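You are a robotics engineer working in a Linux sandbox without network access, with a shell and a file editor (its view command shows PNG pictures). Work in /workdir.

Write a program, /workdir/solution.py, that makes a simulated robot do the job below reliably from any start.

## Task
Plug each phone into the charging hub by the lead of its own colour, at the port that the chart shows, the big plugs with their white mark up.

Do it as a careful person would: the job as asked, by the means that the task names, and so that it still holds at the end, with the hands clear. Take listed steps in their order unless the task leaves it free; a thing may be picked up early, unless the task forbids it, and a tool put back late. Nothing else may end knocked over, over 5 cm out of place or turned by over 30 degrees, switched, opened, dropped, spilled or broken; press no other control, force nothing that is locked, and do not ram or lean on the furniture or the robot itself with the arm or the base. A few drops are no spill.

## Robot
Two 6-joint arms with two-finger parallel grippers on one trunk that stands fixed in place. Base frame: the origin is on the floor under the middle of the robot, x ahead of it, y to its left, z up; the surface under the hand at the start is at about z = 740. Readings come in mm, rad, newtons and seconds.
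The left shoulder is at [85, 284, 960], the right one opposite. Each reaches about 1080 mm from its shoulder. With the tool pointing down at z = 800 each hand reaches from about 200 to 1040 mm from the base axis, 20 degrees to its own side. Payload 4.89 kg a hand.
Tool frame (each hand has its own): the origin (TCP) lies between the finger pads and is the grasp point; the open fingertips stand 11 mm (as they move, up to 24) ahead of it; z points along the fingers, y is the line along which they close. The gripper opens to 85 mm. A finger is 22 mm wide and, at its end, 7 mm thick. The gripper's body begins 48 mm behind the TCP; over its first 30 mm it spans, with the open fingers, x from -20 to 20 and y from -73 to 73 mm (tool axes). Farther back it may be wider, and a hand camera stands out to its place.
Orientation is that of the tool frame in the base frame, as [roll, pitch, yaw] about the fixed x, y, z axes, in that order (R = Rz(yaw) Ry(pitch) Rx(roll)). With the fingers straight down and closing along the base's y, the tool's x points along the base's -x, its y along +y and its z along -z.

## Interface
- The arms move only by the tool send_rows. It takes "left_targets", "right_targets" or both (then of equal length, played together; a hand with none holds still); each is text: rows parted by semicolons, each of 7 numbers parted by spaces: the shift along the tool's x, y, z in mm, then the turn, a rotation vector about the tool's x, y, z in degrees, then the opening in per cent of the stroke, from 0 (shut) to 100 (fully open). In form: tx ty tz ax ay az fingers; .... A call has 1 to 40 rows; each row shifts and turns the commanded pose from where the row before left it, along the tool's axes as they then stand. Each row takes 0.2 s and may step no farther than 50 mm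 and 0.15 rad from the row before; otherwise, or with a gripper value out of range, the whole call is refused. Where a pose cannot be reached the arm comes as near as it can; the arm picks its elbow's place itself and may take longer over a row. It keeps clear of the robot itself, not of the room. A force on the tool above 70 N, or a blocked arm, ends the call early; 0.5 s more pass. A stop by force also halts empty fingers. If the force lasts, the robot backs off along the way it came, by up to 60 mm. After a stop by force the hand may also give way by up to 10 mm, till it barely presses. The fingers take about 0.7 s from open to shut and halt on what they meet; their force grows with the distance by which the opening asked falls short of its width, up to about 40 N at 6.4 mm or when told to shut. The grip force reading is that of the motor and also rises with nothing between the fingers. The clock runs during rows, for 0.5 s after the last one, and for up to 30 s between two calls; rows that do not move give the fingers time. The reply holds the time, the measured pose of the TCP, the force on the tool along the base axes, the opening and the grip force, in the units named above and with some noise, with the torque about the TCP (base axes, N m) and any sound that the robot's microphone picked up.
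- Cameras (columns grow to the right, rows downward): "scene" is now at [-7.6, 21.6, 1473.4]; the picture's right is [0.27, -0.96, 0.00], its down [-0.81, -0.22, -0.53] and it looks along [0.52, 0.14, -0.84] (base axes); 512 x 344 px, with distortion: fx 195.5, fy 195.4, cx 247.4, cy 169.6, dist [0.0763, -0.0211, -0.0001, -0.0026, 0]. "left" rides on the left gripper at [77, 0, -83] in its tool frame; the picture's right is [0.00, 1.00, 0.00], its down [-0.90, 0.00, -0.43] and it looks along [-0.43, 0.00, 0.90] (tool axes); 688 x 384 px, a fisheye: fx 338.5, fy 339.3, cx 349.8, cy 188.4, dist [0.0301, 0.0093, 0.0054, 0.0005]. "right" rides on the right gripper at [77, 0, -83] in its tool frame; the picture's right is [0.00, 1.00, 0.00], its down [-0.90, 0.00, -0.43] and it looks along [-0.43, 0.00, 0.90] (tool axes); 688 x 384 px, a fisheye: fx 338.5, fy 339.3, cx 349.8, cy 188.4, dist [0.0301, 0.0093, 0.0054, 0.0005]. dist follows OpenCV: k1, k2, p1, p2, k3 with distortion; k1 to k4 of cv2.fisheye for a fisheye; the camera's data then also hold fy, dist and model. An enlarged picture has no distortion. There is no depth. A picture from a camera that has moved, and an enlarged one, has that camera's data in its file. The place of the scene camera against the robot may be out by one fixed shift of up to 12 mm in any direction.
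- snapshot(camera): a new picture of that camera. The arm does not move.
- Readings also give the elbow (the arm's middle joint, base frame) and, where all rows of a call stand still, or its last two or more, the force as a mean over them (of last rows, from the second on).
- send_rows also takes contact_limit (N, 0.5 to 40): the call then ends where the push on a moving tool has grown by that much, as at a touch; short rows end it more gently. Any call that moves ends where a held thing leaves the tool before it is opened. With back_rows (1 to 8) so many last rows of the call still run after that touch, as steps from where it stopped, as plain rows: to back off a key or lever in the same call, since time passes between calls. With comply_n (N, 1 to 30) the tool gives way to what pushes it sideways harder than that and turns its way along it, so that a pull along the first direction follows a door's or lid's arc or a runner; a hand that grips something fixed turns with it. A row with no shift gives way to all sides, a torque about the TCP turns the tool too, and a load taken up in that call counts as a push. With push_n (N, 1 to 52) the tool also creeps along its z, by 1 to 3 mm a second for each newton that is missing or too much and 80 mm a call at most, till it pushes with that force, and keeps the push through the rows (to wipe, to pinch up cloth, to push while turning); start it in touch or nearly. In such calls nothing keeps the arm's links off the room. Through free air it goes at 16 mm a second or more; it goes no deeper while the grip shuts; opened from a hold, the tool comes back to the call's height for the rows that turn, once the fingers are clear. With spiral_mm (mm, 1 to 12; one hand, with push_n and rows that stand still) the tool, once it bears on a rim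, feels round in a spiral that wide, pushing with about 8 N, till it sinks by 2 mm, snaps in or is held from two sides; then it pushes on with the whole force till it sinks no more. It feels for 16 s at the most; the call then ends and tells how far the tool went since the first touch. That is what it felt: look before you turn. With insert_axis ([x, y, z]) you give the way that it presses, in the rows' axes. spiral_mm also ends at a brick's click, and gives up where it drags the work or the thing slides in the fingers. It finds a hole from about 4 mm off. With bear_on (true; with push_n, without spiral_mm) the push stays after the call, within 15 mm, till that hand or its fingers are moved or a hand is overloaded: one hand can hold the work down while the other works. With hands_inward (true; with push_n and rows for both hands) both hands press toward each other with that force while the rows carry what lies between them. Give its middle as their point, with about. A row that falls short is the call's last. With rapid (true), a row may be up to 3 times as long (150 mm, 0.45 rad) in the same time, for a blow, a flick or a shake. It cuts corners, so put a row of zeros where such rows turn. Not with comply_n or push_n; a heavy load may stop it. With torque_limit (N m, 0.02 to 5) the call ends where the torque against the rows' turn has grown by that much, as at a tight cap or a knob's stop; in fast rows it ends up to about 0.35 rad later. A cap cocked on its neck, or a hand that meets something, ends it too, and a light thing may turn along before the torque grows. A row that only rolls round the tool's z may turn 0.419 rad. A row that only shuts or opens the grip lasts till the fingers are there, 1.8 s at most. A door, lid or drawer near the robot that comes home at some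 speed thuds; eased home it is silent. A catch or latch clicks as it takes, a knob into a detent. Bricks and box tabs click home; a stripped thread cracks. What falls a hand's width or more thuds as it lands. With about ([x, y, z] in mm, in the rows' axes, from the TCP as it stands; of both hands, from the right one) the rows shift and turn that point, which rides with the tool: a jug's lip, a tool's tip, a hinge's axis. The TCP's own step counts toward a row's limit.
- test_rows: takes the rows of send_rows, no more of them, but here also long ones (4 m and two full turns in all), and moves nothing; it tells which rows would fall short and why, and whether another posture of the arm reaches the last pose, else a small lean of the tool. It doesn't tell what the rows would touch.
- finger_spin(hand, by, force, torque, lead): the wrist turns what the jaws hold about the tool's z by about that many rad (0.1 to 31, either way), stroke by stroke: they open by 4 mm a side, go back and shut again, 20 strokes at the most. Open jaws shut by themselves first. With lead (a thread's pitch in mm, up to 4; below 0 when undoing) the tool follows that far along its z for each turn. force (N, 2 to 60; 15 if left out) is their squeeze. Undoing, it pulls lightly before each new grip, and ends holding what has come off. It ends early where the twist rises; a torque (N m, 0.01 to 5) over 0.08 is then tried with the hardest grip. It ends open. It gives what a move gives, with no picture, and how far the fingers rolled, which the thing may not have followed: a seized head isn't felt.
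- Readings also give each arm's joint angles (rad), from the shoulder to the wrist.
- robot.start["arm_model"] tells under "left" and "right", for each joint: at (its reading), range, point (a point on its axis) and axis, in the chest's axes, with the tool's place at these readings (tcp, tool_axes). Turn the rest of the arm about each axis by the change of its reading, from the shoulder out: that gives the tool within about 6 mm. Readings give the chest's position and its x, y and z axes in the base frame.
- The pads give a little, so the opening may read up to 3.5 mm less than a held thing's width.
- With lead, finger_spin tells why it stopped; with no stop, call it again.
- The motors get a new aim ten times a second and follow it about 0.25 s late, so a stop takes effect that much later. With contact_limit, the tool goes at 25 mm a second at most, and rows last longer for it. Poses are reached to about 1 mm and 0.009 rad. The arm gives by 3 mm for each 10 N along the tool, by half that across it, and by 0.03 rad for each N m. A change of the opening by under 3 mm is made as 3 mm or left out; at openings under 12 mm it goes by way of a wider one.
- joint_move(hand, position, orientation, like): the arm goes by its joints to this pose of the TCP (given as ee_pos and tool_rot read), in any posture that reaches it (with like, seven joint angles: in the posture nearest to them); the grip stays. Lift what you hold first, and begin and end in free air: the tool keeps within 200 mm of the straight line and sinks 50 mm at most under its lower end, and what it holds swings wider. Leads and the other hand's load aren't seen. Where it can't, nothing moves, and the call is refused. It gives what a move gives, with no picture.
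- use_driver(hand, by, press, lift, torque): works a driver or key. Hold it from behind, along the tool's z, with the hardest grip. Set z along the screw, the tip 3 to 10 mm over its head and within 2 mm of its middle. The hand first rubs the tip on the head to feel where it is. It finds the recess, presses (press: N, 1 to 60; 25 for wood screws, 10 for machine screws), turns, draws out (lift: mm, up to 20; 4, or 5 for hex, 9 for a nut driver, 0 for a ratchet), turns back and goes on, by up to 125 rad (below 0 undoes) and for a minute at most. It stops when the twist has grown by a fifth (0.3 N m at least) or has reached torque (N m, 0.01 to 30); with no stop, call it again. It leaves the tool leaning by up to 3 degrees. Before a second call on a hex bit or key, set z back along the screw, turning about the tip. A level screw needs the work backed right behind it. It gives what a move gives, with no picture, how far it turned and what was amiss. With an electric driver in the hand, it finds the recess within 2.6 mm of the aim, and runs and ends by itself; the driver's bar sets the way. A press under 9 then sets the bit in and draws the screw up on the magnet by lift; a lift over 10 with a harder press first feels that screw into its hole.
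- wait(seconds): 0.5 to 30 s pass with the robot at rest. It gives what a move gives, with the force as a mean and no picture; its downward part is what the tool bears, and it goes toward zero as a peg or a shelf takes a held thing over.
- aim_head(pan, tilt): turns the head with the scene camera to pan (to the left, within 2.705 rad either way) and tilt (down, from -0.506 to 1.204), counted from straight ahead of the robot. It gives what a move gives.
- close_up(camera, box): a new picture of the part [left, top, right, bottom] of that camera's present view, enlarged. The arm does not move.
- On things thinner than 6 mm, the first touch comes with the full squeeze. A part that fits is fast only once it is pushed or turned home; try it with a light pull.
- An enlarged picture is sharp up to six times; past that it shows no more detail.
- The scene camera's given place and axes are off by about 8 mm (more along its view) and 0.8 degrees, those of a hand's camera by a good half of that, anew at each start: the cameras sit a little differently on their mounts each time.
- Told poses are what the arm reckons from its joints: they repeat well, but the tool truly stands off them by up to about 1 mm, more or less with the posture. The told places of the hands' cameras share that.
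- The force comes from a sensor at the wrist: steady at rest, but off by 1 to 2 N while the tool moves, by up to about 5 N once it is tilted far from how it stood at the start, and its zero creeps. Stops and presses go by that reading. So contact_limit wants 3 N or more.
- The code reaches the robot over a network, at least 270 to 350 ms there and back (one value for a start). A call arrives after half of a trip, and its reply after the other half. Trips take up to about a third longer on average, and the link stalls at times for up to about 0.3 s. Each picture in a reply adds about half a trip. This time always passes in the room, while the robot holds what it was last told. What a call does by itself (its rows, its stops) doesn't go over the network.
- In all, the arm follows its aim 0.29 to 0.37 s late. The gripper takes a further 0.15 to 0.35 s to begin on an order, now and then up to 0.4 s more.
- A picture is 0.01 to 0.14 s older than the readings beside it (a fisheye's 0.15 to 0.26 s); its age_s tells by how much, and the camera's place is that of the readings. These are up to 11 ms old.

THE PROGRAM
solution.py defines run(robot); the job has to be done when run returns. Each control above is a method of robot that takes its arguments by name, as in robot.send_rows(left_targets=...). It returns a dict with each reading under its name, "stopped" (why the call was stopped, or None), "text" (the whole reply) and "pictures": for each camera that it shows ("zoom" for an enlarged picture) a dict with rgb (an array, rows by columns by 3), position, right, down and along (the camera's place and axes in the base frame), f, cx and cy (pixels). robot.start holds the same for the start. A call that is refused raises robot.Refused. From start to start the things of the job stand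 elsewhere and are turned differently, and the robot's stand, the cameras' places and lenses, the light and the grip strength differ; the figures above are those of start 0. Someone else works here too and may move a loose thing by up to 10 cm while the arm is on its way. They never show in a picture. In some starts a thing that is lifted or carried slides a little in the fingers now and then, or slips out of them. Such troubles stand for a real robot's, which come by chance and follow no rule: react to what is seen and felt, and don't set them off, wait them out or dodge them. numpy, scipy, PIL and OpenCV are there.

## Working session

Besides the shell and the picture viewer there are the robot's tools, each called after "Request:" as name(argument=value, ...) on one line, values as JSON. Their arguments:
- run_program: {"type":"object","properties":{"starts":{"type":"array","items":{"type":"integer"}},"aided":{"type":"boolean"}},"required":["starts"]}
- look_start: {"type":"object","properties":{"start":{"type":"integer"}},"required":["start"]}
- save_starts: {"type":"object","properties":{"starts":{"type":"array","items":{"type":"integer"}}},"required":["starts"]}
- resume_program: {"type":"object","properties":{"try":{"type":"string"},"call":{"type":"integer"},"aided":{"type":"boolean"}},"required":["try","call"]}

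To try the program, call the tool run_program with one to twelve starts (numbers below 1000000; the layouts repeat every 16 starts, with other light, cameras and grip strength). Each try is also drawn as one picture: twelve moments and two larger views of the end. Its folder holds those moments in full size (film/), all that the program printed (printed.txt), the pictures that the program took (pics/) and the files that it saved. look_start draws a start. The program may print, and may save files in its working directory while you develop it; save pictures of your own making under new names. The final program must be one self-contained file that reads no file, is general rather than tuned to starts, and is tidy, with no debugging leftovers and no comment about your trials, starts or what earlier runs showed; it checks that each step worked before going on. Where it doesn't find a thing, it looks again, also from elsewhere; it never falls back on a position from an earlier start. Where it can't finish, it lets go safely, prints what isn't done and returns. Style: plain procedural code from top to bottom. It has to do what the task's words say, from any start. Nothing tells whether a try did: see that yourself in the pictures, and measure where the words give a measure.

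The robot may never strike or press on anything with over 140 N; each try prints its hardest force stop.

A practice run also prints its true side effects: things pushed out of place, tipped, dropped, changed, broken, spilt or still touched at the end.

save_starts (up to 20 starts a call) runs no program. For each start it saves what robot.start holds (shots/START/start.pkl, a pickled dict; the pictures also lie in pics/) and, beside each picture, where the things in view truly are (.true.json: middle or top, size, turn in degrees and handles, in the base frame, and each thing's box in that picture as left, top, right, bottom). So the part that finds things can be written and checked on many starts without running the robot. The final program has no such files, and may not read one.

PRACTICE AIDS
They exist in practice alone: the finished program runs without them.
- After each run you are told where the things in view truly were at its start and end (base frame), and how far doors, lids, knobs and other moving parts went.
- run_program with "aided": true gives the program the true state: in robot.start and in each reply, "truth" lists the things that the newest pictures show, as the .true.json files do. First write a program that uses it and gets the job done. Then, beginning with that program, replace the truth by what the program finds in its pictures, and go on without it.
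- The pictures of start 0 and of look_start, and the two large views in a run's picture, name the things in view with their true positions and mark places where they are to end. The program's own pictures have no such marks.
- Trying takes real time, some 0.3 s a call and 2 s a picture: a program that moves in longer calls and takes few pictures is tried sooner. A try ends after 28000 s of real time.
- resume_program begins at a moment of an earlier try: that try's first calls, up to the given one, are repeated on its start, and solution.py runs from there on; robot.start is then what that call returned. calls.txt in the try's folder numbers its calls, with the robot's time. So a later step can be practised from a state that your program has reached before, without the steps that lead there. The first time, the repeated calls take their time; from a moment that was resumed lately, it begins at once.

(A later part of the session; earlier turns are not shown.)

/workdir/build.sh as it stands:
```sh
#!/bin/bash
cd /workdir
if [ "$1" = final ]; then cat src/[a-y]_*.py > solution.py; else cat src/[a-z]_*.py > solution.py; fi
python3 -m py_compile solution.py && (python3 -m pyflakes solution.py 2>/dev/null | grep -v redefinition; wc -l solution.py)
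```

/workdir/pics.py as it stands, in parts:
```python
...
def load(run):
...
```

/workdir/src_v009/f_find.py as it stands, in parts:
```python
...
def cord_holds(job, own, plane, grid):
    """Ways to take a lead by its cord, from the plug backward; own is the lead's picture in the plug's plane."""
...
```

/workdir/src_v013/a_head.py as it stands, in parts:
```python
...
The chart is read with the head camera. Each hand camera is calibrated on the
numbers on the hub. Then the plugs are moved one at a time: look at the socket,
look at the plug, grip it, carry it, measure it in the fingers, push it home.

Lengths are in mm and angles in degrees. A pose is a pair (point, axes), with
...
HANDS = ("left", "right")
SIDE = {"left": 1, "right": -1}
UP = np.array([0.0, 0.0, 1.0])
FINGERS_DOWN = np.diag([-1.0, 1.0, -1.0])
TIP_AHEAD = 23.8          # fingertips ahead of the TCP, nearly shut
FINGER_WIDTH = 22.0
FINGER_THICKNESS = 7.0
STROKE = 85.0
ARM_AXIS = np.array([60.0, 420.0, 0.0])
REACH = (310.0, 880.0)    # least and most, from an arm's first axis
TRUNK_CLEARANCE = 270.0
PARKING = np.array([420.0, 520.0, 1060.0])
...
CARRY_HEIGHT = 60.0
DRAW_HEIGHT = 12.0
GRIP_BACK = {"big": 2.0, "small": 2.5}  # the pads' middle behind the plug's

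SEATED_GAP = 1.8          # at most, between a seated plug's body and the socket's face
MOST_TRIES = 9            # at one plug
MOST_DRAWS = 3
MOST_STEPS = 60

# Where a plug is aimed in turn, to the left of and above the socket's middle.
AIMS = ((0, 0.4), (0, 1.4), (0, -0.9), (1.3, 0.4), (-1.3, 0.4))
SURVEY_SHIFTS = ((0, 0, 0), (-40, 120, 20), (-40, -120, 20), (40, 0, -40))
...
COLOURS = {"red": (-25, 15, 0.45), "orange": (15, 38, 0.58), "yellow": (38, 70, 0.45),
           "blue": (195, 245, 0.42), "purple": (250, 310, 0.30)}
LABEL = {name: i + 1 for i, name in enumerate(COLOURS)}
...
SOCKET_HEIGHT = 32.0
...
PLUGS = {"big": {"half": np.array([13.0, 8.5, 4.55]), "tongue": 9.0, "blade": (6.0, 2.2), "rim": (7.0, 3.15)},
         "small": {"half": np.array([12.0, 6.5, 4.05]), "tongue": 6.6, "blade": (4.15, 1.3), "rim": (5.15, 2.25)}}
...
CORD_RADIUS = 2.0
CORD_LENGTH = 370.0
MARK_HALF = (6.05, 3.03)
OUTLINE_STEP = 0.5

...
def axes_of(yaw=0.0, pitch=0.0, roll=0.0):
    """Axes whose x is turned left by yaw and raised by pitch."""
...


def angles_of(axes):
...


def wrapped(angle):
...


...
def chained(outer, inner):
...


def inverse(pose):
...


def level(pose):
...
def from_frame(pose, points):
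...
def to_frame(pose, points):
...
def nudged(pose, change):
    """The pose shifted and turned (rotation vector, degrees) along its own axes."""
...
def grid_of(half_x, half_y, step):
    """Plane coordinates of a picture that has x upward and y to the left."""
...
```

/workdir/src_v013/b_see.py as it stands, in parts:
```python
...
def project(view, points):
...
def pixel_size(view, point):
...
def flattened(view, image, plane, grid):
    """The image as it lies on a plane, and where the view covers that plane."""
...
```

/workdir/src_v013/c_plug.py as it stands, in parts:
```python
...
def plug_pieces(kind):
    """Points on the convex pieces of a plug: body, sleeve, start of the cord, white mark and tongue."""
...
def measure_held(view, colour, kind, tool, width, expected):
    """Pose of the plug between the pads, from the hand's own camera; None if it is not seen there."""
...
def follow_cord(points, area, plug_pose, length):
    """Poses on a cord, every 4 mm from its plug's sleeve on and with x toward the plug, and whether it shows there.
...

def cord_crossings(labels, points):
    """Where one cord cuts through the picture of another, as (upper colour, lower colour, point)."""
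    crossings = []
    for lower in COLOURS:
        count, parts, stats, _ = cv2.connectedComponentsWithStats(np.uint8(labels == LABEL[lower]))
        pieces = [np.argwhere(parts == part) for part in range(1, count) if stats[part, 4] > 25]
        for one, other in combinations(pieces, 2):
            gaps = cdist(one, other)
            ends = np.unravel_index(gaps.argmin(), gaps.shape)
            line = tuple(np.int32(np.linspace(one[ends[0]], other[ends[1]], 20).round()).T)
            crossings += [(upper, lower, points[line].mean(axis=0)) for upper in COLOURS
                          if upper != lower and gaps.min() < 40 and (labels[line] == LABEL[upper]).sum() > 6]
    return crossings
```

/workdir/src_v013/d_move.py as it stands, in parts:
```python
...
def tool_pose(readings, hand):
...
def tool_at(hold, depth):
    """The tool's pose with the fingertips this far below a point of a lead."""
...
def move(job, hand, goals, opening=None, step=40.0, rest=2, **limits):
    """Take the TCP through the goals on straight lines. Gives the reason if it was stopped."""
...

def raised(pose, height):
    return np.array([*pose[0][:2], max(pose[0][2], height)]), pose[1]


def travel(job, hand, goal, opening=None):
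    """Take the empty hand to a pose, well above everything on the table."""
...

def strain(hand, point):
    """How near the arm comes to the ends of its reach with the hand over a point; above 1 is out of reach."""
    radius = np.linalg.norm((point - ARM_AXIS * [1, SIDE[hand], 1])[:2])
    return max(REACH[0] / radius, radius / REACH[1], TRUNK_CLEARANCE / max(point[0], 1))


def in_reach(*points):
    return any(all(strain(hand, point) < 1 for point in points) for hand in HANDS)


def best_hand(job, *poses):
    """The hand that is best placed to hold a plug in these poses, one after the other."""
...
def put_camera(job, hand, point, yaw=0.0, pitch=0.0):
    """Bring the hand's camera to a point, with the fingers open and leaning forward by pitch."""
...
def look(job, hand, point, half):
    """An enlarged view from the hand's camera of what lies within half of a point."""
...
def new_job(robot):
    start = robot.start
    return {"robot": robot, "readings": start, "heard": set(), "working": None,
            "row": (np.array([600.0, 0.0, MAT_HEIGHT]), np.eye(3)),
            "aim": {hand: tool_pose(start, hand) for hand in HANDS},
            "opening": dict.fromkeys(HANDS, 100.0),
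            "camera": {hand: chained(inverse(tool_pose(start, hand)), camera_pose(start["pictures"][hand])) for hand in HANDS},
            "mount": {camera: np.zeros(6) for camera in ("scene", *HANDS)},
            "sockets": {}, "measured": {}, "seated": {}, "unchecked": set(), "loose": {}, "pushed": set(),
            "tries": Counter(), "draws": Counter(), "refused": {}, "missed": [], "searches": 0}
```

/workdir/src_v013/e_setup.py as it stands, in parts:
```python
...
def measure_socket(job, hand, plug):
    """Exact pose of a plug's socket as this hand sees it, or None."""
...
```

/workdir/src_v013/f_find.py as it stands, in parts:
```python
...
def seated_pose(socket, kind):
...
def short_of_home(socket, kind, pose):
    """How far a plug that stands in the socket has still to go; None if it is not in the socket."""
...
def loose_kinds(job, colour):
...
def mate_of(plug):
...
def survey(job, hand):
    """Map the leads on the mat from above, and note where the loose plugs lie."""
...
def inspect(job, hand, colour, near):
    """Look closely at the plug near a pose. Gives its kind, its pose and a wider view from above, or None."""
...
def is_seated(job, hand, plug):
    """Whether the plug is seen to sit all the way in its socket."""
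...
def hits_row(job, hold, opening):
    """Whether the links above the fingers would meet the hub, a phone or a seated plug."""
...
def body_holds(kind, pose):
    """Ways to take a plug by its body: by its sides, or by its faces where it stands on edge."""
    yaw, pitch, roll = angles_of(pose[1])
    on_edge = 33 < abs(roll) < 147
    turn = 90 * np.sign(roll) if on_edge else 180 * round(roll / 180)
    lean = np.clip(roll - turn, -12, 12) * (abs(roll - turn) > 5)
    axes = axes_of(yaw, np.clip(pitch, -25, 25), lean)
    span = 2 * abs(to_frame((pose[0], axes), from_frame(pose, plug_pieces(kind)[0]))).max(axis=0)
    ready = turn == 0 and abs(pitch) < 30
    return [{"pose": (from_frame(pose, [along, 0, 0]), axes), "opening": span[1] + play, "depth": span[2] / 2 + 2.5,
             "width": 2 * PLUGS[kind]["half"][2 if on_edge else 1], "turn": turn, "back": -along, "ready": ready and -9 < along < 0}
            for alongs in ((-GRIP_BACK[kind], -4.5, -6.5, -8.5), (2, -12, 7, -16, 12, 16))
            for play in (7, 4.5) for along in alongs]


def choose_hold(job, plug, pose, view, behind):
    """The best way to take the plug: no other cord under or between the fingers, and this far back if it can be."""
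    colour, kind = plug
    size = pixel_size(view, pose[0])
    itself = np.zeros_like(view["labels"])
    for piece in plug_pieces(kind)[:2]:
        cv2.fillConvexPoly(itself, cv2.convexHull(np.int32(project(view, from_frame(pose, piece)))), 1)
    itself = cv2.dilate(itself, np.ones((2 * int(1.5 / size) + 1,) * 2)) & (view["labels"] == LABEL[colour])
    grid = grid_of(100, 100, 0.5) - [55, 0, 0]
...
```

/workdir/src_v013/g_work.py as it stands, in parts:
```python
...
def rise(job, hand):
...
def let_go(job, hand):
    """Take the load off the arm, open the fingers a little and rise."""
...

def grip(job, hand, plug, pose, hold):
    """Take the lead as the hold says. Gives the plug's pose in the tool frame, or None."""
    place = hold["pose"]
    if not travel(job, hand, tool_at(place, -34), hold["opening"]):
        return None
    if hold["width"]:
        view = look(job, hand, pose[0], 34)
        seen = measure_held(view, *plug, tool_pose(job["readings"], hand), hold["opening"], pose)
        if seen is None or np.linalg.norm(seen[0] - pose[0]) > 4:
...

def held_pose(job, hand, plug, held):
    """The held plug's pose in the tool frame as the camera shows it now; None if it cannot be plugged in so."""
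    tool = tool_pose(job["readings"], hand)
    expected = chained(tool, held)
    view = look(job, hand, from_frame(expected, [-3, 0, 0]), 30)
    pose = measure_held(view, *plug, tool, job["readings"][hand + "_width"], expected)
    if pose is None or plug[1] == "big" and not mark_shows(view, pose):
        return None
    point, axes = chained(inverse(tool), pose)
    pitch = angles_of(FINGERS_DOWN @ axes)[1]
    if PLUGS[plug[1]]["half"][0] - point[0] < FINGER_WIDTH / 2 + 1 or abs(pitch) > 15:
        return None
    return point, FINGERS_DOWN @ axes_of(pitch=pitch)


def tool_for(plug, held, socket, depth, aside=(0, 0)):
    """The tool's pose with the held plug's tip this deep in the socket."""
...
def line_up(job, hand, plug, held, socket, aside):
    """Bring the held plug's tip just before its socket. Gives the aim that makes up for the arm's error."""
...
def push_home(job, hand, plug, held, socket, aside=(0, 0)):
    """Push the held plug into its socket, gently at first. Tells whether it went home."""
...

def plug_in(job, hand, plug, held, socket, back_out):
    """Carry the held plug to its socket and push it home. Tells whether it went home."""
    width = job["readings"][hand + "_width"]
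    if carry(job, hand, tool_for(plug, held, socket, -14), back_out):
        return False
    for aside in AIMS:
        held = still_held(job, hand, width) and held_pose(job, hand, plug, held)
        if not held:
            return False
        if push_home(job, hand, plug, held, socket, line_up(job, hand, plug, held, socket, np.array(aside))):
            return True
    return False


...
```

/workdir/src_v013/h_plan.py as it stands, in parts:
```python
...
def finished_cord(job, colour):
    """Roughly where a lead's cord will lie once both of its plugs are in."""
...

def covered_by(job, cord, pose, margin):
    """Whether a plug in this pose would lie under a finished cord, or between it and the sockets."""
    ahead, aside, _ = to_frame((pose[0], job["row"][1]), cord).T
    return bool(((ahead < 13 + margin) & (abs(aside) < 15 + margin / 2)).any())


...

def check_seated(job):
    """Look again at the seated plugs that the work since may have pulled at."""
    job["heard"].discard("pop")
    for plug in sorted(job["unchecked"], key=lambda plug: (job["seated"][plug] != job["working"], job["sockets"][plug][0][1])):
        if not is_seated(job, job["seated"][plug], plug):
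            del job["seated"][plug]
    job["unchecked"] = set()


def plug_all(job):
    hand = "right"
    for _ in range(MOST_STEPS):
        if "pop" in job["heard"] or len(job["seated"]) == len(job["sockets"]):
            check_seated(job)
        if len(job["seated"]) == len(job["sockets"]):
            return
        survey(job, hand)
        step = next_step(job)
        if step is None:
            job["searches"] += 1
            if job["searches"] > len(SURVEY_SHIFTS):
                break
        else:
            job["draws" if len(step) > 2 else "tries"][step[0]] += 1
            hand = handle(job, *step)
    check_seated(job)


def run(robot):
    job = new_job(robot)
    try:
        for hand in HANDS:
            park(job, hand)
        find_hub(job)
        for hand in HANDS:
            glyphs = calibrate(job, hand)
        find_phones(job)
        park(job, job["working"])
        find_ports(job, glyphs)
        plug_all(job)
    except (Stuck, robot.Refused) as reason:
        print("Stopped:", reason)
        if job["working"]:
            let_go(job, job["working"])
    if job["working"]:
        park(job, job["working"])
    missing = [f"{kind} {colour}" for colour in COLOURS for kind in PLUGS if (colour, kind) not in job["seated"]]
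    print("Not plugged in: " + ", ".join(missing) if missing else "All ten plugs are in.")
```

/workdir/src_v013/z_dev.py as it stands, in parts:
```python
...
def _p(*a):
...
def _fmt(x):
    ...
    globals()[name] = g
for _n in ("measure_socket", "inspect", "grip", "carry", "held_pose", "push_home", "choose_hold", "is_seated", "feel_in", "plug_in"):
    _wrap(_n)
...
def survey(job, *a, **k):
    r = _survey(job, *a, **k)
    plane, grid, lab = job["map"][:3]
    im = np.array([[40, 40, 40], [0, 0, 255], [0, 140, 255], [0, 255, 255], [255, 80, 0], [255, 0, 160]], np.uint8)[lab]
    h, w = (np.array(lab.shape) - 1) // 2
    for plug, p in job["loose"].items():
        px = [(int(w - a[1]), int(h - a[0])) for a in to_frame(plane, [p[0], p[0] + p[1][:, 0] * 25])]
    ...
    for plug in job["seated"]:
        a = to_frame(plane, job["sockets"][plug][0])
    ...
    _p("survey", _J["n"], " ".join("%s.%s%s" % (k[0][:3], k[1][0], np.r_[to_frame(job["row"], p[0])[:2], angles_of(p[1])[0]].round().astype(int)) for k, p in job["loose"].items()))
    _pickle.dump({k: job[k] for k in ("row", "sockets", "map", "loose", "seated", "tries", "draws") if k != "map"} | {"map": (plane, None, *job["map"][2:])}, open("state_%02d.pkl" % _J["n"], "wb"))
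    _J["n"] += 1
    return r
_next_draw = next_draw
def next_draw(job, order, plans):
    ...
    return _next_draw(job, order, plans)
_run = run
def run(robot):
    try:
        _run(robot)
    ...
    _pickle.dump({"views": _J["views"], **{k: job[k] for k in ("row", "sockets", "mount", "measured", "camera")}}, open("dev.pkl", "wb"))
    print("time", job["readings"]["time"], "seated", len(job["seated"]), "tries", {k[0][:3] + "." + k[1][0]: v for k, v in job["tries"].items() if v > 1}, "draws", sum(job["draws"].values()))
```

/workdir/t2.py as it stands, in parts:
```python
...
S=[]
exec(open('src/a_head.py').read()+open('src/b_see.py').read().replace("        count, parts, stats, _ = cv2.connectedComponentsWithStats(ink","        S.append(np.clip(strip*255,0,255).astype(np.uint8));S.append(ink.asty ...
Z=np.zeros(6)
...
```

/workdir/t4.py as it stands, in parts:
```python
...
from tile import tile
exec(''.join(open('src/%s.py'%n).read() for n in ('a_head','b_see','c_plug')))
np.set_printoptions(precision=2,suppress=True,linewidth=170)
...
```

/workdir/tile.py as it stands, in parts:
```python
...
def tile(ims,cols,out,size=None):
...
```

```bash
cd /workdir && python3 - <<'EOF'
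import re
def sub(path, old, new):
    s = open(path).read()
    assert s.count(old) == 1, (path, old[:60], s.count(old))
    open(path, "w").write(s.replace(old, new))
def cut(path, start, end=None, new=""):
    s = open(path).read()
    i = s.index(start); j = s.index(end, i) if end else len(s)
    open(path, "w").write(s[:i] + new + s[j:])

A = "src/a_head.py"
sub(A, '''numbers on the hub. Then the plugs are moved one at a time: look at the socket,
look at the plug, grip it, carry it, measure it in the fingers, push it home.
''', '''numbers on the hub. Then the leads are done one at a time. A lead is lifted by
its big plug till it hangs free of the others, and is laid out again on top of
them on the way to the hub. Each plug is measured in the fingers, pushed home
and then looked at.
''')
sub(A, '''ARM_AXIS = np.array([60.0, 420.0, 0.0])
REACH = (310.0, 880.0)    # least and most, from an arm's first axis
''', '''REACH_MIDDLE = np.array([60.0, 420.0, 700.0])  # of the left hand's reach with the fingers down
REACH = (310.0, 885.0)    # least and most
WRIST_RANGE = 125.0
''')
sub(A, '''DRAW_HEIGHT = 12.0
''', '''HANG_HEIGHT = 465.0       # of the TCP over the mat
LIFT_FORCE = 7.0
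''')
sub(A, '''MOST_TRIES = 9            # at one plug
MOST_DRAWS = 3
MOST_STEPS = 60
''', '''MOST_TRIES = 16           # at one lead
MOST_CLUTTER = 20.0       # mm2 of other cords under the fingers
''')
sub(A, '''CORD_LENGTH = 370.0
''', '''CORD_LENGTH = 370.0
HANGING_LENGTH = 402.0    # from a held plug down to the tip of its mate
''')

cut("src/c_plug.py", "\n\ndef cord_crossings")

D = "src/d_move.py"
cut(D, "def strain(", "def in_reach", '''def strain(hand, point):
    """How near the arm comes to the ends of its reach with the hand at a point; above 1 is out of reach."""
    radius = np.linalg.norm(point - REACH_MIDDLE * [1, SIDE[hand], 1])
    return max(REACH[0] / radius, radius / REACH[1], TRUNK_CLEARANCE / max(point[0], 1))


''')
sub(D, '''"tries": Counter(), "draws": Counter(), "refused": {}, "missed": [], "searches": 0}''',
       '''"tries": Counter(), "faults": Counter(), "rolls": Counter(), "refused": [], "missed": [], "searches": 0}''')
sub(D, '''def raised(pose, height):''', '''def glide(job, hand, point, yaw):
    """Take the hand to a point and heading so smoothly that what hangs from it hardly swings."""
    start = job["aim"][hand]
    start_yaw = angles_of(start[1] @ FINGERS_DOWN)[0]
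    count = int(max(np.linalg.norm(point - start[0]) / 15, abs(yaw - start_yaw) / 4, 18))
    shares = (1 - np.cos(np.linspace(0, np.pi, count + 1)[1:])) / 2
    move(job, hand, [(start[0] + share * (point - start[0]), axes_of(start_yaw + share * (yaw - start_yaw)) @ FINGERS_DOWN)
                     for share in shares])


def raised(pose, height):''')

F = "src/f_find.py"
cut(F, "def choose_hold", None, '''def cord_holds(job, strand):
    return [{"pose": place, "opening": 14.0, "depth": to_frame(job["row"], place[0])[2] + 3, "width": None, "turn": 0,
             "back": 25 + 4 * i, "ready": False} for i, (place, shows) in enumerate(strand[:-4]) if shows]


def choose_hold(job, part, pose, view):
    """The best way to take a lead at or behind a pose, with no other cord under or between the fingers; or None."""
    colour, kind = part
    itself = np.zeros_like(view["labels"])
    for piece in plug_pieces(kind)[:2] if kind in PLUGS else ():
        cv2.fillConvexPoly(itself, cv2.convexHull(np.int32(project(view, from_frame(pose, piece)))), 1)
    itself = cv2.dilate(itself, np.ones((2 * int(1.5 / pixel_size(view, pose[0])) + 1,) * 2)) & (view["labels"] == LABEL[colour])
    grid = grid_of(100, 100, 0.5) - [55, 0, 0]
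    labels, _ = flattened(view, np.where(itself, 0, view["labels"]).astype(np.uint8), level(pose), grid)
    points, own = from_frame(level(pose), grid[labels > 0]), labels[labels > 0] == LABEL[colour]
    strand = follow_cord(points[own], 0.25, pose, 130)
    on_strand = cdist(points, [from_frame(level(pose), [-21, 0, 0])] + [place[0] for place, _ in strand]).min(axis=1) < 5
    others = points[~(own & on_strand)]
    ahead, aside, _ = to_frame(level(pose), others).T
    holds = (body_holds(kind, pose) if kind in PLUGS else []) + cord_holds(job, strand)
    for hold in holds:
        x, y, _ = to_frame(level(hold["pose"]), others).T
        covered = (abs(x) < FINGER_WIDTH / 2 + 1) & (abs(y) < hold["opening"] / 2 + FINGER_THICKNESS + 0.5)
        hold["clutter"] = (max(covered.sum() / 4 - 6, 0) + 0.05 * max(hold["back"] - 60, 0)
                           + 12 * sum(np.linalg.norm(hold["pose"][0] - spot) < 5 for spot in job["refused"])
                           + 1000 * (hits_row(job, hold["pose"], hold["opening"]) or not in_reach(hold["pose"][0])))
        over = (x > 0) & (ahead < 26) & (abs(aside) < 11)
        hold["back_out"] = min(34 - ahead[over].min(), 50) if over.sum() > 20 else 0.0
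    return min((hold for hold in holds if hold["clutter"] < MOST_CLUTTER), key=lambda hold: hold["clutter"], default=None)


def clear_room(job, colour):
    """For each point of the map, how far it lies from the mat's edge and from all leads but the one of this colour."""
    _, _, labels, free = job["map"]
    own = cv2.dilate(np.uint8(labels == LABEL[colour]), np.ones((9, 9))) & np.isin(labels, (0, LABEL[colour]))
    return cv2.distanceTransform(np.pad(free | own, 1), cv2.DIST_L2, 5)[1:-1, 1:-1]


def room_at(job, room, pose, half):
    """The least room along a line through a pose."""
    plane, grid = job["map"][:2]
    pixels = grid[0, 0, :2] - to_frame(plane, from_frame(pose, np.outer([-1, -0.5, 0, 0.5, 1], [half, 0, 0])))[:, :2]
    return map_coordinates(room, pixels.T, order=1).min()


def clear_cord(job, colour):
    """A pose from which a clear stretch of a lead's cord runs backward, or None."""
    plane, grid, labels, _ = job["map"]
    room, own = clear_room(job, colour), labels == LABEL[colour]
    points, best = from_frame(plane, grid[own]), (-np.inf, None)
    for point, clearance in zip(points[::10], room[own][::10]):
        near = points[np.linalg.norm(points - point, axis=1) < 16]
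        _, spread, directions = np.linalg.svd(near - near.mean(axis=0), full_matrices=False)
        score = min(clearance, 30) - 20 * sum(np.linalg.norm(point - spot) < 30 for spot in job["missed"] + job["refused"])
        if len(near) > 60 and spread[0] > 4 * spread[1] and in_reach(point) and score > best[0]:
            x, y, _ = directions[0] * np.sign(directions[0][0])
            best = score, nudged((near.mean(axis=0), axes_of(np.degrees(np.arctan2(y, x)))), [30, 0, 0, 0, 0, 0])
    return best[1]


def bearing(job, start, end):
    x, y, _ = (end - start) @ job["row"][1]
    return np.degrees(np.arctan2(y, x))


def free_place(job, hand, plug, start):
    """A clear place on the mat for a plug whose mate is in its socket, on the side where it lies now."""
    root = from_frame(job["sockets"][mate_of(plug)], [-60, 0, -SOCKET_HEIGHT])
    side = np.sign(bearing(job, root, start))
    room, places = clear_room(job, plug[0]), []
    for x, y in product(range(-250, -89, 10), range(-440, 381, 10)):
        point = from_frame(job["row"], [x, y, PLUGS[plug[1]]["half"][2]])
        heading, distance = bearing(job, root, point), np.linalg.norm(point - root)
        if side * heading > 0 and 150 < distance < 300 and strain(hand, point) < 1 and in_reach(point, job["sockets"][plug][0]):
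            pose = point, job["row"][1] @ axes_of(np.clip(heading - side * 45, -100, 100))
            places.append((12 * max(30 - room_at(job, room, pose, 16), 0) + 0.3 * np.linalg.norm(point - start), pose))
    return min(places, key=lambda place: place[0], default=(0, None))[1]


def choose_way(job, hand, part, turn, to_socket):
    """How to lay out a lead that hangs from this part, with the hand turned off the direction of laying.

    Gives the pose on the mat over which the laying begins, and the place for the held end if it goes to no socket.
    A cord curls to the right from its big plug, so the hanging plug lands a little to one side.
    """
    colour, kind = part
    row, room, curl = job["row"], clear_room(job, colour), 1 if kind == "big" else -1
    big, small = (job["sockets"][colour, name] for name in PLUGS)
    root = from_frame(big, [-60, 0, -SOCKET_HEIGHT])
    ways = []
    for yaw in (-120, -100, -80, -60, 60, 80, 100, 120):
        far_axes, axes, held_axes = (row[1] @ axes_of(yaw + more) for more in (180 + 15 * curl, 0, turn))
        for x, y in product(range(-264, -89, 12), range(-420, 361, 12)):
            way = from_frame(row, [x, y, 4]), axes
            far = from_frame(way, [-42, -22 * curl, 0]), far_axes
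            end = from_frame(way, [280 - 0.7 * abs(turn), 0, 0]), held_axes
            cost = 4000 * max(strain(hand, way[0] + HANG_HEIGHT * UP) - 1, 0) + 20 * max(abs(wrapped(yaw + turn)) - WRIST_RANGE, 0)
            if to_socket:
                bend = (yaw - bearing(job, far[0], root)) * np.sign(yaw)
                cost += 6 * max(abs(np.linalg.norm(far[0] - root) - 265) - 40, 0) + 4 * max(abs(bend - 28) - 18, 0)
                cost += 60 * (yaw * to_frame(big, small[0])[1] > 0) + 2 * (yaw < 0) * max(x + 170, 0)
                next_up, socket = far, small
            else:
                depths = to_frame(row, [far[0], end[0], from_frame(way, [120, 90 * curl, 0])])[:, 0]
                cost += 5 * np.maximum(abs(depths + 175) - [90, 90, 125], 0).sum() + 4000 * max(strain(hand, end[0]) - 1, 0)
                cost += 4 * max(20 - room_at(job, room, far if kind == "big" else end, 0), 0)
                cost += 10 * max(abs(to_frame(row, [far[0], end[0]])[:, 1] + 35).max() - 375, 0)
                next_up, socket = end if kind == "big" else far, big
            if cost < 600:
                cost += 400 * (not in_reach(next_up[0] - [15, 0, 0], socket[0])) + 10 * max(36 - room_at(job, room, next_up, 24), 0)
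                cost += 3 * max(-250 - to_frame(row, next_up[0])[0], 0)
            ways.append((cost + 2000 * (cost >= 600), way, end))
    return min(ways, key=lambda way: way[0])[1:]
''')

G = "src/g_work.py"
cut(G, "def grip(", "def held_pose", '''def grip(job, hand, part, pose, hold):
    """Take the lead as the hold says. Gives the pose of the part in the tool frame, or None."""
    place = hold["pose"]
    if not travel(job, hand, tool_at(place, -34), hold["opening"]):
        return None
    view = look(job, hand, pose[0] if hold["width"] else place[0], 34)
    if hold["width"]:
        seen = measure_held(view, *part, tool_pose(job["readings"], hand), hold["opening"], pose)
        if seen is None or np.linalg.norm(seen[0] - pose[0]) > 4:
            return None
        place, pose = (place[0] + seen[0] - pose[0], place[1]), (seen[0], pose[1])
    elif (flattened(view, view["labels"], place, grid_of(8, 5, 0.5))[0] == LABEL[part[0]]).mean() < 0.15:
        job["refused"].append(place[0])
        return None
    if not move(job, hand, [tool_at(place, hold["depth"] - 13)], step=12, rest=0, contact_limit=4):
        move(job, hand, [tool_at(place, hold["depth"])], step=2.5, rest=0, contact_limit=3.5)
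    move(job, hand, [nudged(job["aim"][hand], [0, 0, -0.6, 0, 0, 0])], rest=1)
    depth = TIP_AHEAD - to_frame(place, tool_pose(job["readings"], hand)[0])[2]
    if depth < (1.0 if hold["ready"] else -1.5):
        job["refused"].append(place[0])
        rise(job, hand)
        return None
    move(job, hand, [], 0, rest=7)
    width = job["readings"][hand + "_width"]
    if not (abs(width - hold["width"]) < 1.6 if hold["width"] else 1.5 < width < 8):
        job["refused"].append(place[0])
        let_go(job, hand)
        return None
    job["width"] = width
    held = chained(inverse(tool_pose(job["readings"], hand)), pose)
    if not hold["width"]:
        return held
    return held[0] * [1, 0, 1], FINGERS_DOWN @ axes_of(0, angles_of(pose[1])[1] - angles_of(place[1])[1], hold["turn"])


def still_held(job, hand):
    return abs(job["readings"][hand + "_width"] - job["width"]) < 2


def back_out(job, hand, distance, force):
    """Draw what is held straight back, out of its socket or from under a cord."""
    return not move(job, hand, [nudged(job["aim"][hand], [distance, 0, 0, 0, 0, 0])], step=4, rest=0, contact_limit=force)


def hang(job, hand):
    """Lift the held lead till it hangs free of the others. Tells whether it does."""
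    start = job["aim"][hand]
    axes = level((start[0], start[1] @ FINGERS_DOWN))[1] @ FINGERS_DOWN
    for x, aside in ((-130, 0), (-210, 0), (-130, 90), (-130, -90)):
        wish = np.clip(to_frame(job["row"], start[0])[1] + aside, -360, 280)
        tops = [from_frame(job["row"], [x, wish + SIDE[hand] * nearer, HANG_HEIGHT]) for nearer in range(0, 400, 20)]
        top = min(tops, key=lambda point: max(strain(hand, point), 1))
        here = job["aim"][hand]
        stop = move(job, hand, [raised(here, start[0][2] + 50), (top, axes)], step=20, contact_limit=LIFT_FORCE)
        if not stop or not still_held(job, hand):
            return still_held(job, hand)
        move(job, hand, [raised((job["aim"][hand][0] - 50 * UP, job["aim"][hand][1]), start[0][2] + 50)], step=10)
    return False


def pay_out(job, hand, way, turn, length):
    """Set the hanging plug on the mat and tip it over by moving along the way. Tells whether the lead is still held."""
    yaw = wrapped(angles_of(way[1])[0] + turn)
    glide(job, hand, from_frame(way, [-10, 0, HANG_HEIGHT - 4]), yaw)
    goals = [(from_frame(way, [along, 0, length - along]), axes_of(yaw) @ FINGERS_DOWN) for along in (-10, 140)]
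    return still_held(job, hand) and not move(job, hand, goals, step=12, rest=0) and still_held(job, hand)


def carry(job, hand, goal):
    """Carry what is held over the leads till the tool is at the goal. Gives the reason if it was stopped."""
    height = job["row"][0][2] + CARRY_HEIGHT + TIP_AHEAD
    return move(job, hand, [raised(job["aim"][hand], height), raised(goal, height), goal], step=20, contact_limit=8)


def lay_down(job, hand, held, place, flat_from):
    """Lay the held part on a place and let go. It is rolled back from flat_from as far as the tool can lean."""
    lean = -np.clip(flat_from, -55, 55) * (abs(flat_from) > 25)
    axes = place[1] @ axes_of(roll=lean) @ axes_of(-angles_of(FINGERS_DOWN @ held[1])[0]) @ FINGERS_DOWN
    goal = place[0] - axes @ held[0], axes
    if carry(job, hand, (goal[0] + (9 + 0.5 * abs(lean)) * UP, axes)):
        here = job["aim"][hand]
        goal = np.array([*here[0][:2], goal[0][2]]), here[1]
    move(job, hand, [goal], step=4, rest=0, contact_limit=3.5)
    move(job, hand, [(job["aim"][hand][0] + (0.5 + 0.08 * abs(lean)) * UP, job["aim"][hand][1])], rest=1)
    let_go(job, hand)


''')
cut(G, "def plug_in(", None, '''def plug_in(job, hand, plug, held, socket):
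    """Carry the held plug to its socket and push it home. Tells whether it went home."""
    if carry(job, hand, tool_for(plug, held, socket, -14)):
        return False
    for aside in AIMS:
        held = still_held(job, hand) and held_pose(job, hand, plug, held)
        if not held:
            return False
        if push_home(job, hand, plug, held, socket, line_up(job, hand, plug, held, socket, np.array(aside))):
            return True
    return False


def find_part(job, hand, part, near):
    """Look closely at a plug or a stretch of cord. Gives its pose and a wide view of it, or None."""
    colour, kind = part
    if kind == "cord":
        job["missed"].append(near[0])
        put_camera(job, hand, from_frame(near, [-45, 0, 200]), pitch=-14)
        return near, look(job, hand, from_frame(near, [-45, 0, 0]), 115)
    found = inspect(job, hand, colour, near)
    if found and found[0] != kind:
        job["loose"][part] = job["loose"].get(mate_of(part), job["sockets"][part])
        job["loose"][mate_of(part)] = found[1]
        job["faults"][part] -= 0.7
        return None
    return found and found[1:]


def handle(job, part, near):
    """Take a lead by a plug or by its cord, and bring it a step nearer to being plugged in. Gives the hand that did it.

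    A lead with no plug in a socket is lifted free and laid out anew. What cannot be plugged in as it is held is laid
    on a clear place. A seated plug is pulled out again, to free a mate that cannot be reached otherwise.
    """
    colour, kind = part
    undo = job["seated"].pop(part, None)
    whole = len(loose_kinds(job, colour)) == 2
    wanted = kind == "big" or not whole
    hand = best_hand(job, near, *[job["sockets"][part]] if wanted else [])
    socket = measure_socket(job, hand, part) if wanted else None
    found = find_part(job, hand, part, near)
    if not found:
        return hand
    pose, view = found
    short = short_of_home(socket or job["sockets"][part], kind, pose) if kind in PLUGS else None
    if short is not None and short < SEATED_GAP and not undo:
        job["seated"][part] = hand
        return hand
    roll = angles_of(pose[1])[2]
    if kind == "big":
        job["rolls"][colour] = roll
    hold = choose_hold(job, part, pose, view)
    if hold is None or kind == "big" and abs(roll) > (45 if whole else 135):
        job["faults"][part] += 1
        return hand
    job["unchecked"] = set(job["seated"])
    held = grip(job, hand, part, pose, hold)
    if held is None:
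        return hand
    ready = socket is not None and hold["ready"]
    home = ready and short is not None and not undo and push_home(job, hand, part, held, socket)
    if not home:
        back_out(job, hand, *(hold["back_out"], LIFT_FORCE) if short is None else (26, 40))
        place = free_place(job, hand, part, pose[0]) if not whole else None
        if whole:
            turn = hold["turn"] + 180 * (abs(wrapped(job["rolls"].pop(colour, 0) - hold["turn"])) > 90) * (kind != "big")
            way, end = choose_way(job, hand, part, wrapped(turn), ready)
            if hang(job, hand) and pay_out(job, hand, way, turn, HANGING_LENGTH - max(hold["back"] - 25, 0)):
                place = end
                job["faults"] = Counter({other: count for other, count in job["faults"].items() if other[0] != colour})
            else:
                ready = False
        home = ready and plug_in(job, hand, part, held, socket)
    if home:
        let_go(job, hand)
        if is_seated(job, hand, part):
            job["seated"][part] = hand
    elif still_held(job, hand):
        if ready and whole:
            place = nudged(socket, [-110, 0, 4.5 - SOCKET_HEIGHT, 0, 0, 0])
        lay_down(job, hand, held, place or level(pose), 0 if whole else wrapped(roll if kind == "big" else 2 * roll) / (1 if kind == "big" else 2))
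    else:
        let_go(job, hand)
    return hand
''')

H = "src/h_plan.py"
cut(H, "def covered_by", "def check_seated", '''def hindrance(job, first, second):
    """How hard it makes it to get at the big plugs if one lead is done before another."""
    plane, grid, labels, _ = job["map"]
    cost = 0.0
    for colour, cord, reach in ((first, from_frame(plane, grid[labels == LABEL[second]]), 21), (second, finished_cord(job, first), 32)):
        if (colour, "big") in job["loose"]:
            gaps = np.linalg.norm((cord - job["loose"][colour, "big"][0])[:, :2], axis=1)
            cost += 1 / (1 + (gaps.min(initial=1000) / reach) ** 6)
    return cost


def next_lead(job):
    """The colour to work on, or None. A lead that is begun is finished first, unless it has long given trouble."""
    plane, grid, labels, _ = job["map"]
    colours = [colour for colour in COLOURS if (colour, "small") in job["sockets"] and loose_kinds(job, colour)
               and job["tries"][colour] < MOST_TRIES and (labels == LABEL[colour]).sum() > 100]
    costs = {pair: hindrance(job, *pair) for pair in permutations(colours, 2)}
    urgency = {colour: 10 * (len(loose_kinds(job, colour)) == 1) - 15 * (job["tries"][colour] // 8) for colour in colours}
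    order = min(permutations(colours), key=lambda order: sum(costs[pair] for pair in combinations(order, 2))
                + sum(place * urgency[colour] for place, colour in enumerate(order)))
    return order[0] if order else None


def next_part(job, colour):
    """Where to take a lead and where that is, or None: by the plug that is to go in next, unless that keeps failing."""
    kinds, options = loose_kinds(job, colour), []
    for kind in PLUGS:
        plug = colour, kind
        if plug in job["seated"]:
            options.append((3.5, plug, seated_pose(job["sockets"][plug], kind)))
        elif plug in job["loose"]:
            options.append((0 if kind == kinds[0] else 1.5, plug, job["loose"][plug]))
    cord = clear_cord(job, colour) if len(kinds) == 2 else None
    if cord:
        options.append((3.2, (colour, "cord"), cord))
    return min(options, key=lambda option: option[0] + job["faults"][option[1]])[1:] if options else None


''')
cut(H, "def plug_all", "def run(", '''def plug_all(job):
    hand = "right"
    while True:
        if "pop" in job["heard"] or len(job["seated"]) == len(job["sockets"]):
            check_seated(job)
        if len(job["seated"]) == len(job["sockets"]):
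            return
        for _ in SURVEY_SHIFTS:
            survey(job, hand)
            colour = next_lead(job)
            if colour and all((colour, kind) in job["loose"] for kind in loose_kinds(job, colour)):
                break
            job["searches"] += 1
        if colour is None:
            check_seated(job)
            return
        job["tries"][colour] += 1
        step = next_part(job, colour)
        if step:
            job["faults"][step[0]] += 1
            hand = handle(job, *step)


''')

Z = "src/z_dev.py"
sub(Z, '"is_seated", "feel_in", "plug_in"):', '"is_seated", "plug_in", "hang", "pay_out", "choose_way"):')
sub(Z, '"seated", "tries", "draws")', '"seated", "tries", "faults")')
cut(Z, "_next_draw = next_draw", "_run = run")
cut(Z, '''"tries", {k[0][:3]''', None, '''"tries", {k[:3]: v for k, v in job["tries"].items() if v > 2})
''')
EOF
./build.sh; cat t11.py
```

```text
1438 solution.py
import glob,pickle,cv2,numpy as np,re,sys
from t10 import labels as L_,pal
from tile import tile
exec(''.join(open(f).read() for f in sorted(glob.glob('src/[a-y]_*.py'))))
from pics import load
ims=[]
class R:
    pass
for s in range(14):
    run=sorted(glob.glob('runs/0[01][09]_start%d'%s))[-1].split('/')[1]
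    G,D,view=load(run)
    L=open('runs/%s/dev.txt'%run).read().splitlines();k=[i for i,l in enumerate(L) if ' survey 0' in l][0]
    pics=[int(l.split()[-1]) for l in L[k-3:k]]
    it=iter(pics)
    put_camera=lambda *a,**k:None
    look=lambda *a,**k:view(next(it))
    job={'row':D['row'],'sockets':D['sockets'],'seated':{},'loose':{},'searches':0,'missed':[],'pushed':set(),'tries':Counter(),'draws':Counter()}
    survey(job,'right')
    plane,grid,lab,_=job['map']
    im=np.uint8(np.r_[[[40,40,40]],pal])[lab]
    px=lambda p:tuple(int(v) for v in (grid[0,0,:2]-to_frame(plane,p)[:2])[::-1])
    _nd=next_draw
    def next_draw(job,order,plans,_nd=_nd):
        global txt
        txt="".join(c[0] for c in order)
        for k,v in plans.items():
            n=max(v['need'][c] for c in order[:order.index(k[0])+1])
            if n: 
                cv2.arrowedLine(im,px(v['way'][0][0]),px(v['way'][min(n,len(v['way'])-1)][0]),(255,255,255) if n<=v['farthest'] else (120,120,120),2)
        for p in finished_cord(job,order[0]): cv2.circle(im,px(p),1,(160,160,160))
        return _nd(job,order,plans)
    import time;t=time.time();st=next_step(job);next_draw=_nd
    if len(st)>1: cv2.circle(im,px(st[1][0]),12,(0,255,0),2)
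    cv2.putText(im,'%d %s %s %s %.1fs'%(s,txt,st[0],st[2:],time.time()-t),(5,370),0,.9,(255,255,255),2);ims.append(im)
tile(ims,3,'v/a.png',640)
```

```bash
cd /workdir && cat > ed.py <<'EOF'
def sub(path, old, new):
    s = open(path).read()
    assert s.count(old) == 1, (path, old[:60], s.count(old))
    open(path, "w").write(s.replace(old, new))
def cut(path, start, end=None, new=""):
    s = open(path).read()
    i = s.index(start); j = s.index(end, i) if end else len(s)
    open(path, "w").write(s[:i] + new + s[j:])
A, B, C, D, E, F, G, H, Z = ("src/%s.py" % n for n in "a_head b_see c_plug d_move e_setup f_find g_work h_plan z_dev".split())
EOF
python3 - <<'EOF'
from ed import *
cut(G, "def lay_down(", "    axes = place[1] @ axes_of(roll=lean)", '''def lay_down(job, hand, held, place):
    """Lay the held part on a place, turned as far toward lying flat as the tool can lean, and let go."""
    roll = angles_of(FINGERS_DOWN @ held[1])[2]
    lean = -np.clip(roll, -55, 55) * (abs(roll) > 25)
''')
cut(G, "def handle(", None, '''def take(job, hand, part, near, undo):
    """Look closely at a part of a lead, grip it and draw it free. Gives the hold and the part's pose in the tool frame, or None."""
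    colour, kind = part
    found = find_part(job, hand, part, near)
    if not found:
        return None
    pose, view = found
    short = short_of_home(job["measured"].get((hand, part), job["sockets"][part]), kind, pose) if kind in PLUGS else None
    if short is not None and short < SEATED_GAP and not undo:
        job["seated"][part] = hand
        return None
    if kind == "big":
        job["rolls"][colour] = angles_of(pose[1])[2]
    hold = choose_hold(job, part, pose, view)
    if hold is None or kind == "big" and abs(job["rolls"][colour]) > (135 if mate_of(part) in job["seated"] else ON_EDGE):
        job["faults"][part] += 1
        return None
    job["unchecked"] = set(job["seated"])
    held = grip(job, hand, part, pose, hold)
    if held is None:
        return None
    distance, force = (hold["back_out"], LIFT_FORCE) if short is None else (26, 40)
    move(job, hand, [nudged(job["aim"][hand], [distance, 0, 0, 0, 0, 0])], step=4, rest=0, contact_limit=force)
    return hold, held


def lay_out(job, hand, part, hold, to_socket):
    """Lift the held lead free of the others and land its far end, with the white mark up.

    Gives the way that it was laid and the place for the held end, or None.
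    """
    colour, kind = part
    upside_down = kind != "big" and abs(wrapped(job["rolls"][colour] + hold["turn"])) > 100
    turn = wrapped(180 * upside_down - hold["turn"])
    way, end = choose_way(job, hand, part, turn, to_socket)
    job["rolls"][colour] = 0
    if not hang(job, hand) or not pay_out(job, hand, way, turn, HANGING_LENGTH - max(hold["back"] - 25, 0)):
        return None
    for name in (*PLUGS, "cord"):
        job["faults"][colour, name] = 0
    return way, end


def handle(job, part, near):
    """Take a lead by a plug or by its cord, and bring it a step nearer to being plugged in. Gives the hand that did it.

    What cannot be plugged in as it is held is laid on a clear place. A seated plug is pulled out to begin its lead anew.
    """
    undo = job["seated"].pop(part, None)
    kinds = loose_kinds(job, part[0])
    due = part[1] == kinds[0]
    hand = best_hand(job, near, job["sockets"][part] if due else near)
    socket = measure_socket(job, hand, part) if due else None
    hold, held = take(job, hand, part, near, undo) or (None, None)
    if hold is None:
        if undo:
            job["seated"][part] = undo
        return hand
    to_socket, place = socket is not None and hold["ready"], None
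    if len(kinds) == 1:
        anchor = cord_root(job["sockets"][mate_of(part)])
    elif laid := lay_out(job, hand, part, hold, to_socket):
        anchor, place = laid[0][0], None if to_socket else laid[1]
    else:
        to_socket, place = False, level(near)
    if to_socket and plug_in(job, hand, part, held, socket):
        let_go(job, hand)
        if is_seated(job, hand, part):
            job["seated"][part] = hand
    elif still_held(job, hand):
        lay_down(job, hand, held, place or free_place(job, hand, part, anchor) or level(near))
    else:
        let_go(job, hand)
    return hand
''')
cut(G, "def back_out(", "def hang(")
cut(F, "def free_place(", "    room, places =", '''def cord_root(socket):
    """The point on the mat where the cord of a seated plug begins to bend."""
    return from_frame(socket, [-60, 0, -SOCKET_HEIGHT])


def free_place(job, hand, plug, root):
    """A clear place on the mat for a held plug whose cord comes from a root, on the side where the plug is now; or None."""
    start = job["aim"][hand][0]
    side = np.sign(bearing(job, root, start))
''')
sub(F, "root = from_frame(big, [-60, 0, -SOCKET_HEIGHT])", "root = cord_root(big)")
sub(F, "on_edge = 33 < abs(roll) < 147", "on_edge = ON_EDGE < abs(roll) < 180 - ON_EDGE")
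sub(A, "SEATED_GAP =", "ON_EDGE = 33.0            # roll from which a plug is taken by its faces\nSEATED_GAP =")
sub(Z, '''_run = run
''', '''_choose_way = choose_way
def choose_way(job, hand, part, turn, to_socket):
    way, end = _choose_way(job, hand, part, turn, to_socket)
    curl = 1 if part[1] == "big" else -1
    _p("expect far", _fmt(nudged(way, [-42, -22 * curl, 0, 0, 0, 180 + 15 * curl])))
    return way, end
_run = run
''')
EOF
./build.sh; cat > t12.py <<'EOF'
import glob,pickle,cv2,numpy as np,re,sys,time
from t10 import pal
from tile import tile
exec(''.join(open(f).read() for f in sorted(glob.glob('src/[a-y]_*.py'))))
from pics import load
ims=[]
for s in range(16):
    run=sorted(glob.glob('runs/009_start%d'%s)+glob.glob('runs/01[03]_start%d'%s))[-1].split('/')[1]
    G,D,view=load(run)
    L=open('runs/%s/dev.txt'%run).read().splitlines();k=[i for i,l in enumerate(L) if ' survey 0' in l][0]
    it=iter([int(l.split()[-1]) for l in L[k-3:k]])
    put_camera=lambda *a,**k:None
    look=lambda *a,**k:view(next(it))
    job={'row':D['row'],'sockets':D['sockets'],'seated':{},'loose':{},'searches':0,'missed':[],'refused':[],'pushed':set(),'tries':Counter(),'faults':Counter()}
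    survey(job,'right')
    plane,grid,lab,_=job['map']
    im=np.uint8(np.r_[[[40,40,40]],pal])[lab]
    px=lambda p:tuple(int(v) for v in (grid[0,0,:2]-to_frame(plane,p)[:2])[::-1])
    t=time.time();c=next_lead(job);part,near=next_part(job,c)
    hand=sorted(HANDS, key=lambda hand: sorted((strain(hand, pose[0]) for pose in (near,job['sockets'][part])), reverse=True))[0]
    for prt,ts,col in ((part,True,(255,255,255)),((c,'small'),False,(0,255,0)),(part,False,(200,200,0))):
        way,end=choose_way(job,hand,prt,0,ts);curl=1 if prt[1]=='big' else -1
        far=nudged(way,[-42,-22*curl,0,0,0,180+15*curl])
        cv2.arrowedLine(im,px(from_frame(far,[-20,0,0])),px(from_frame(far,[20,0,0])),col,3,tipLength=.3)
        cv2.line(im,px(way[0]),px(from_frame(way,[140,0,0]) if ts else end[0]),col,1)
        if ts: cv2.line(im,px(from_frame(way,[140,0,0])),px(job['sockets'][part][0]),col,1)
    cc=clear_cord(job,c)
    if cc: cv2.arrowedLine(im,px(from_frame(cc,[-40,0,0])),px(cc[0]),(255,0,255),2)
    cv2.putText(im,'%d %s %s %.1fs'%(s,part,hand,time.time()-t),(5,370),0,.9,(255,255,255),2);ims.append(im)
tile(ims,4,'v/a.png',480)
EOF
python3 t12.py
```

```text
1464 solution.py
```

View /workdir/v/a.png

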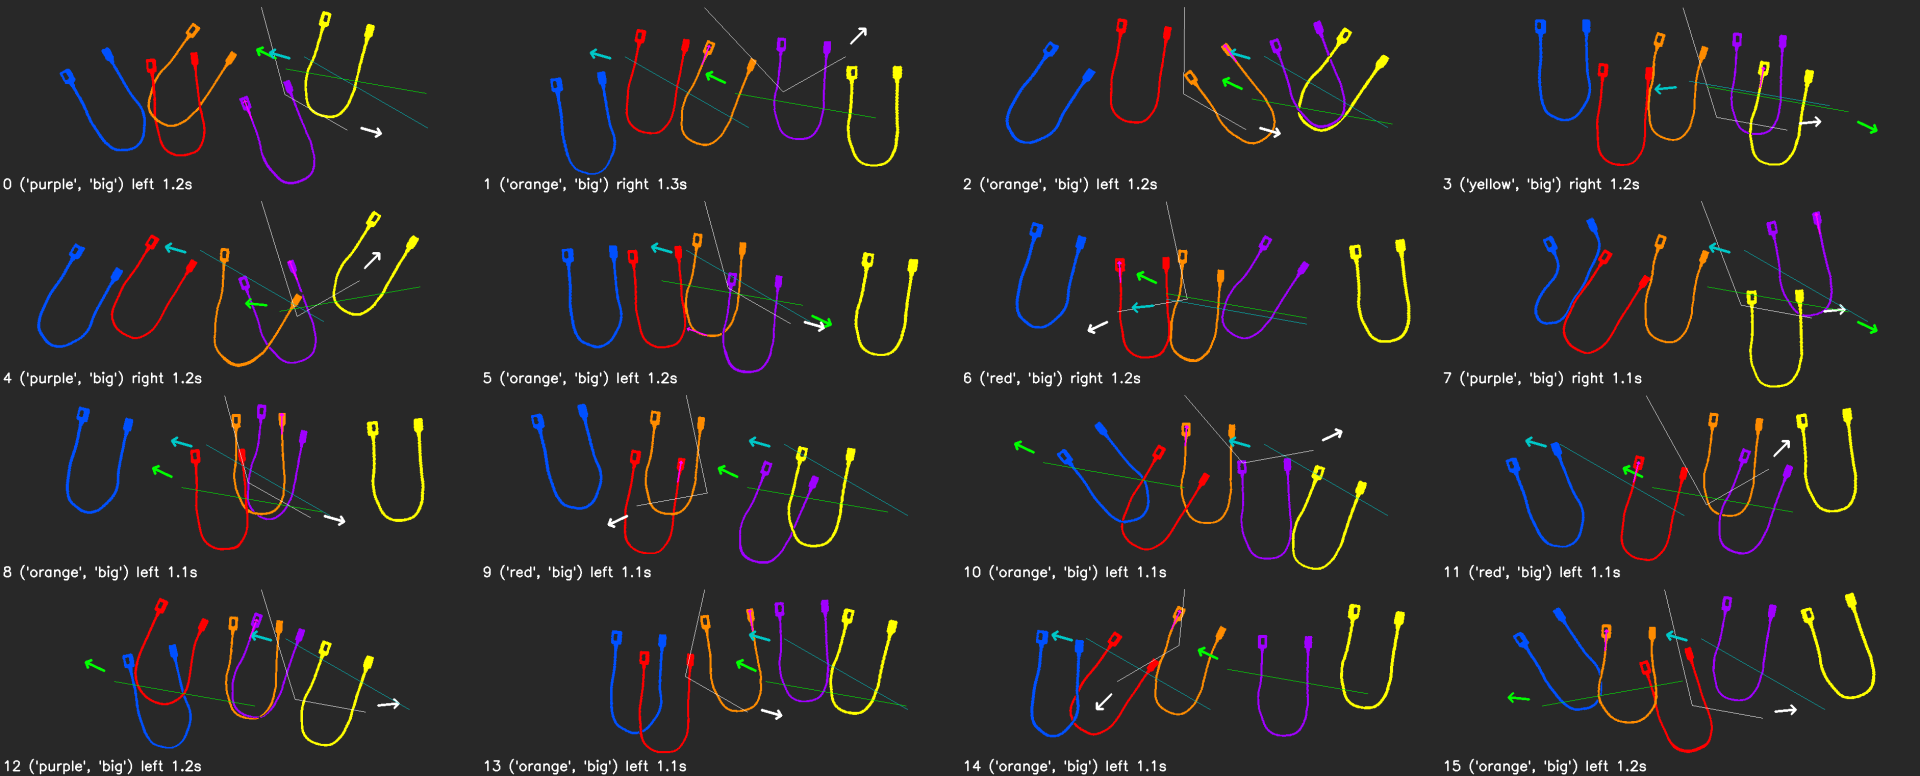

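```bash
cd /workdir && python3 - <<'EOF'
from ed import *
sub(F, '''                cost += 3 * max(-250 - to_frame(row, next_up[0])[0], 0)
''', '''                cost += 3 * max(-250 - to_frame(row, next_up[0])[0], 0) + 20 * max(abs(angles_of(next_up[1])[0]) - WRIST_RANGE, 0)
''')
sub(F, '''        score = min(clearance, 30) - 20 * sum(np.linalg.norm(point - spot) < 30 for spot in job["missed"] + job["refused"])
''', '''        score = min(clearance, 30) - 20 * sum(np.linalg.norm(point - spot) < 45 for spot in shunned)
''')
sub(F, '''    points, best = from_frame(plane, grid[own]), (-np.inf, None)
''', '''    points, best = from_frame(plane, grid[own]), (-np.inf, None)
    shunned = job["missed"] + job["refused"] + [pose[0] for pose in job["loose"].values()]
''')
EOF
./build.sh
```

```text
1465 solution.py
```

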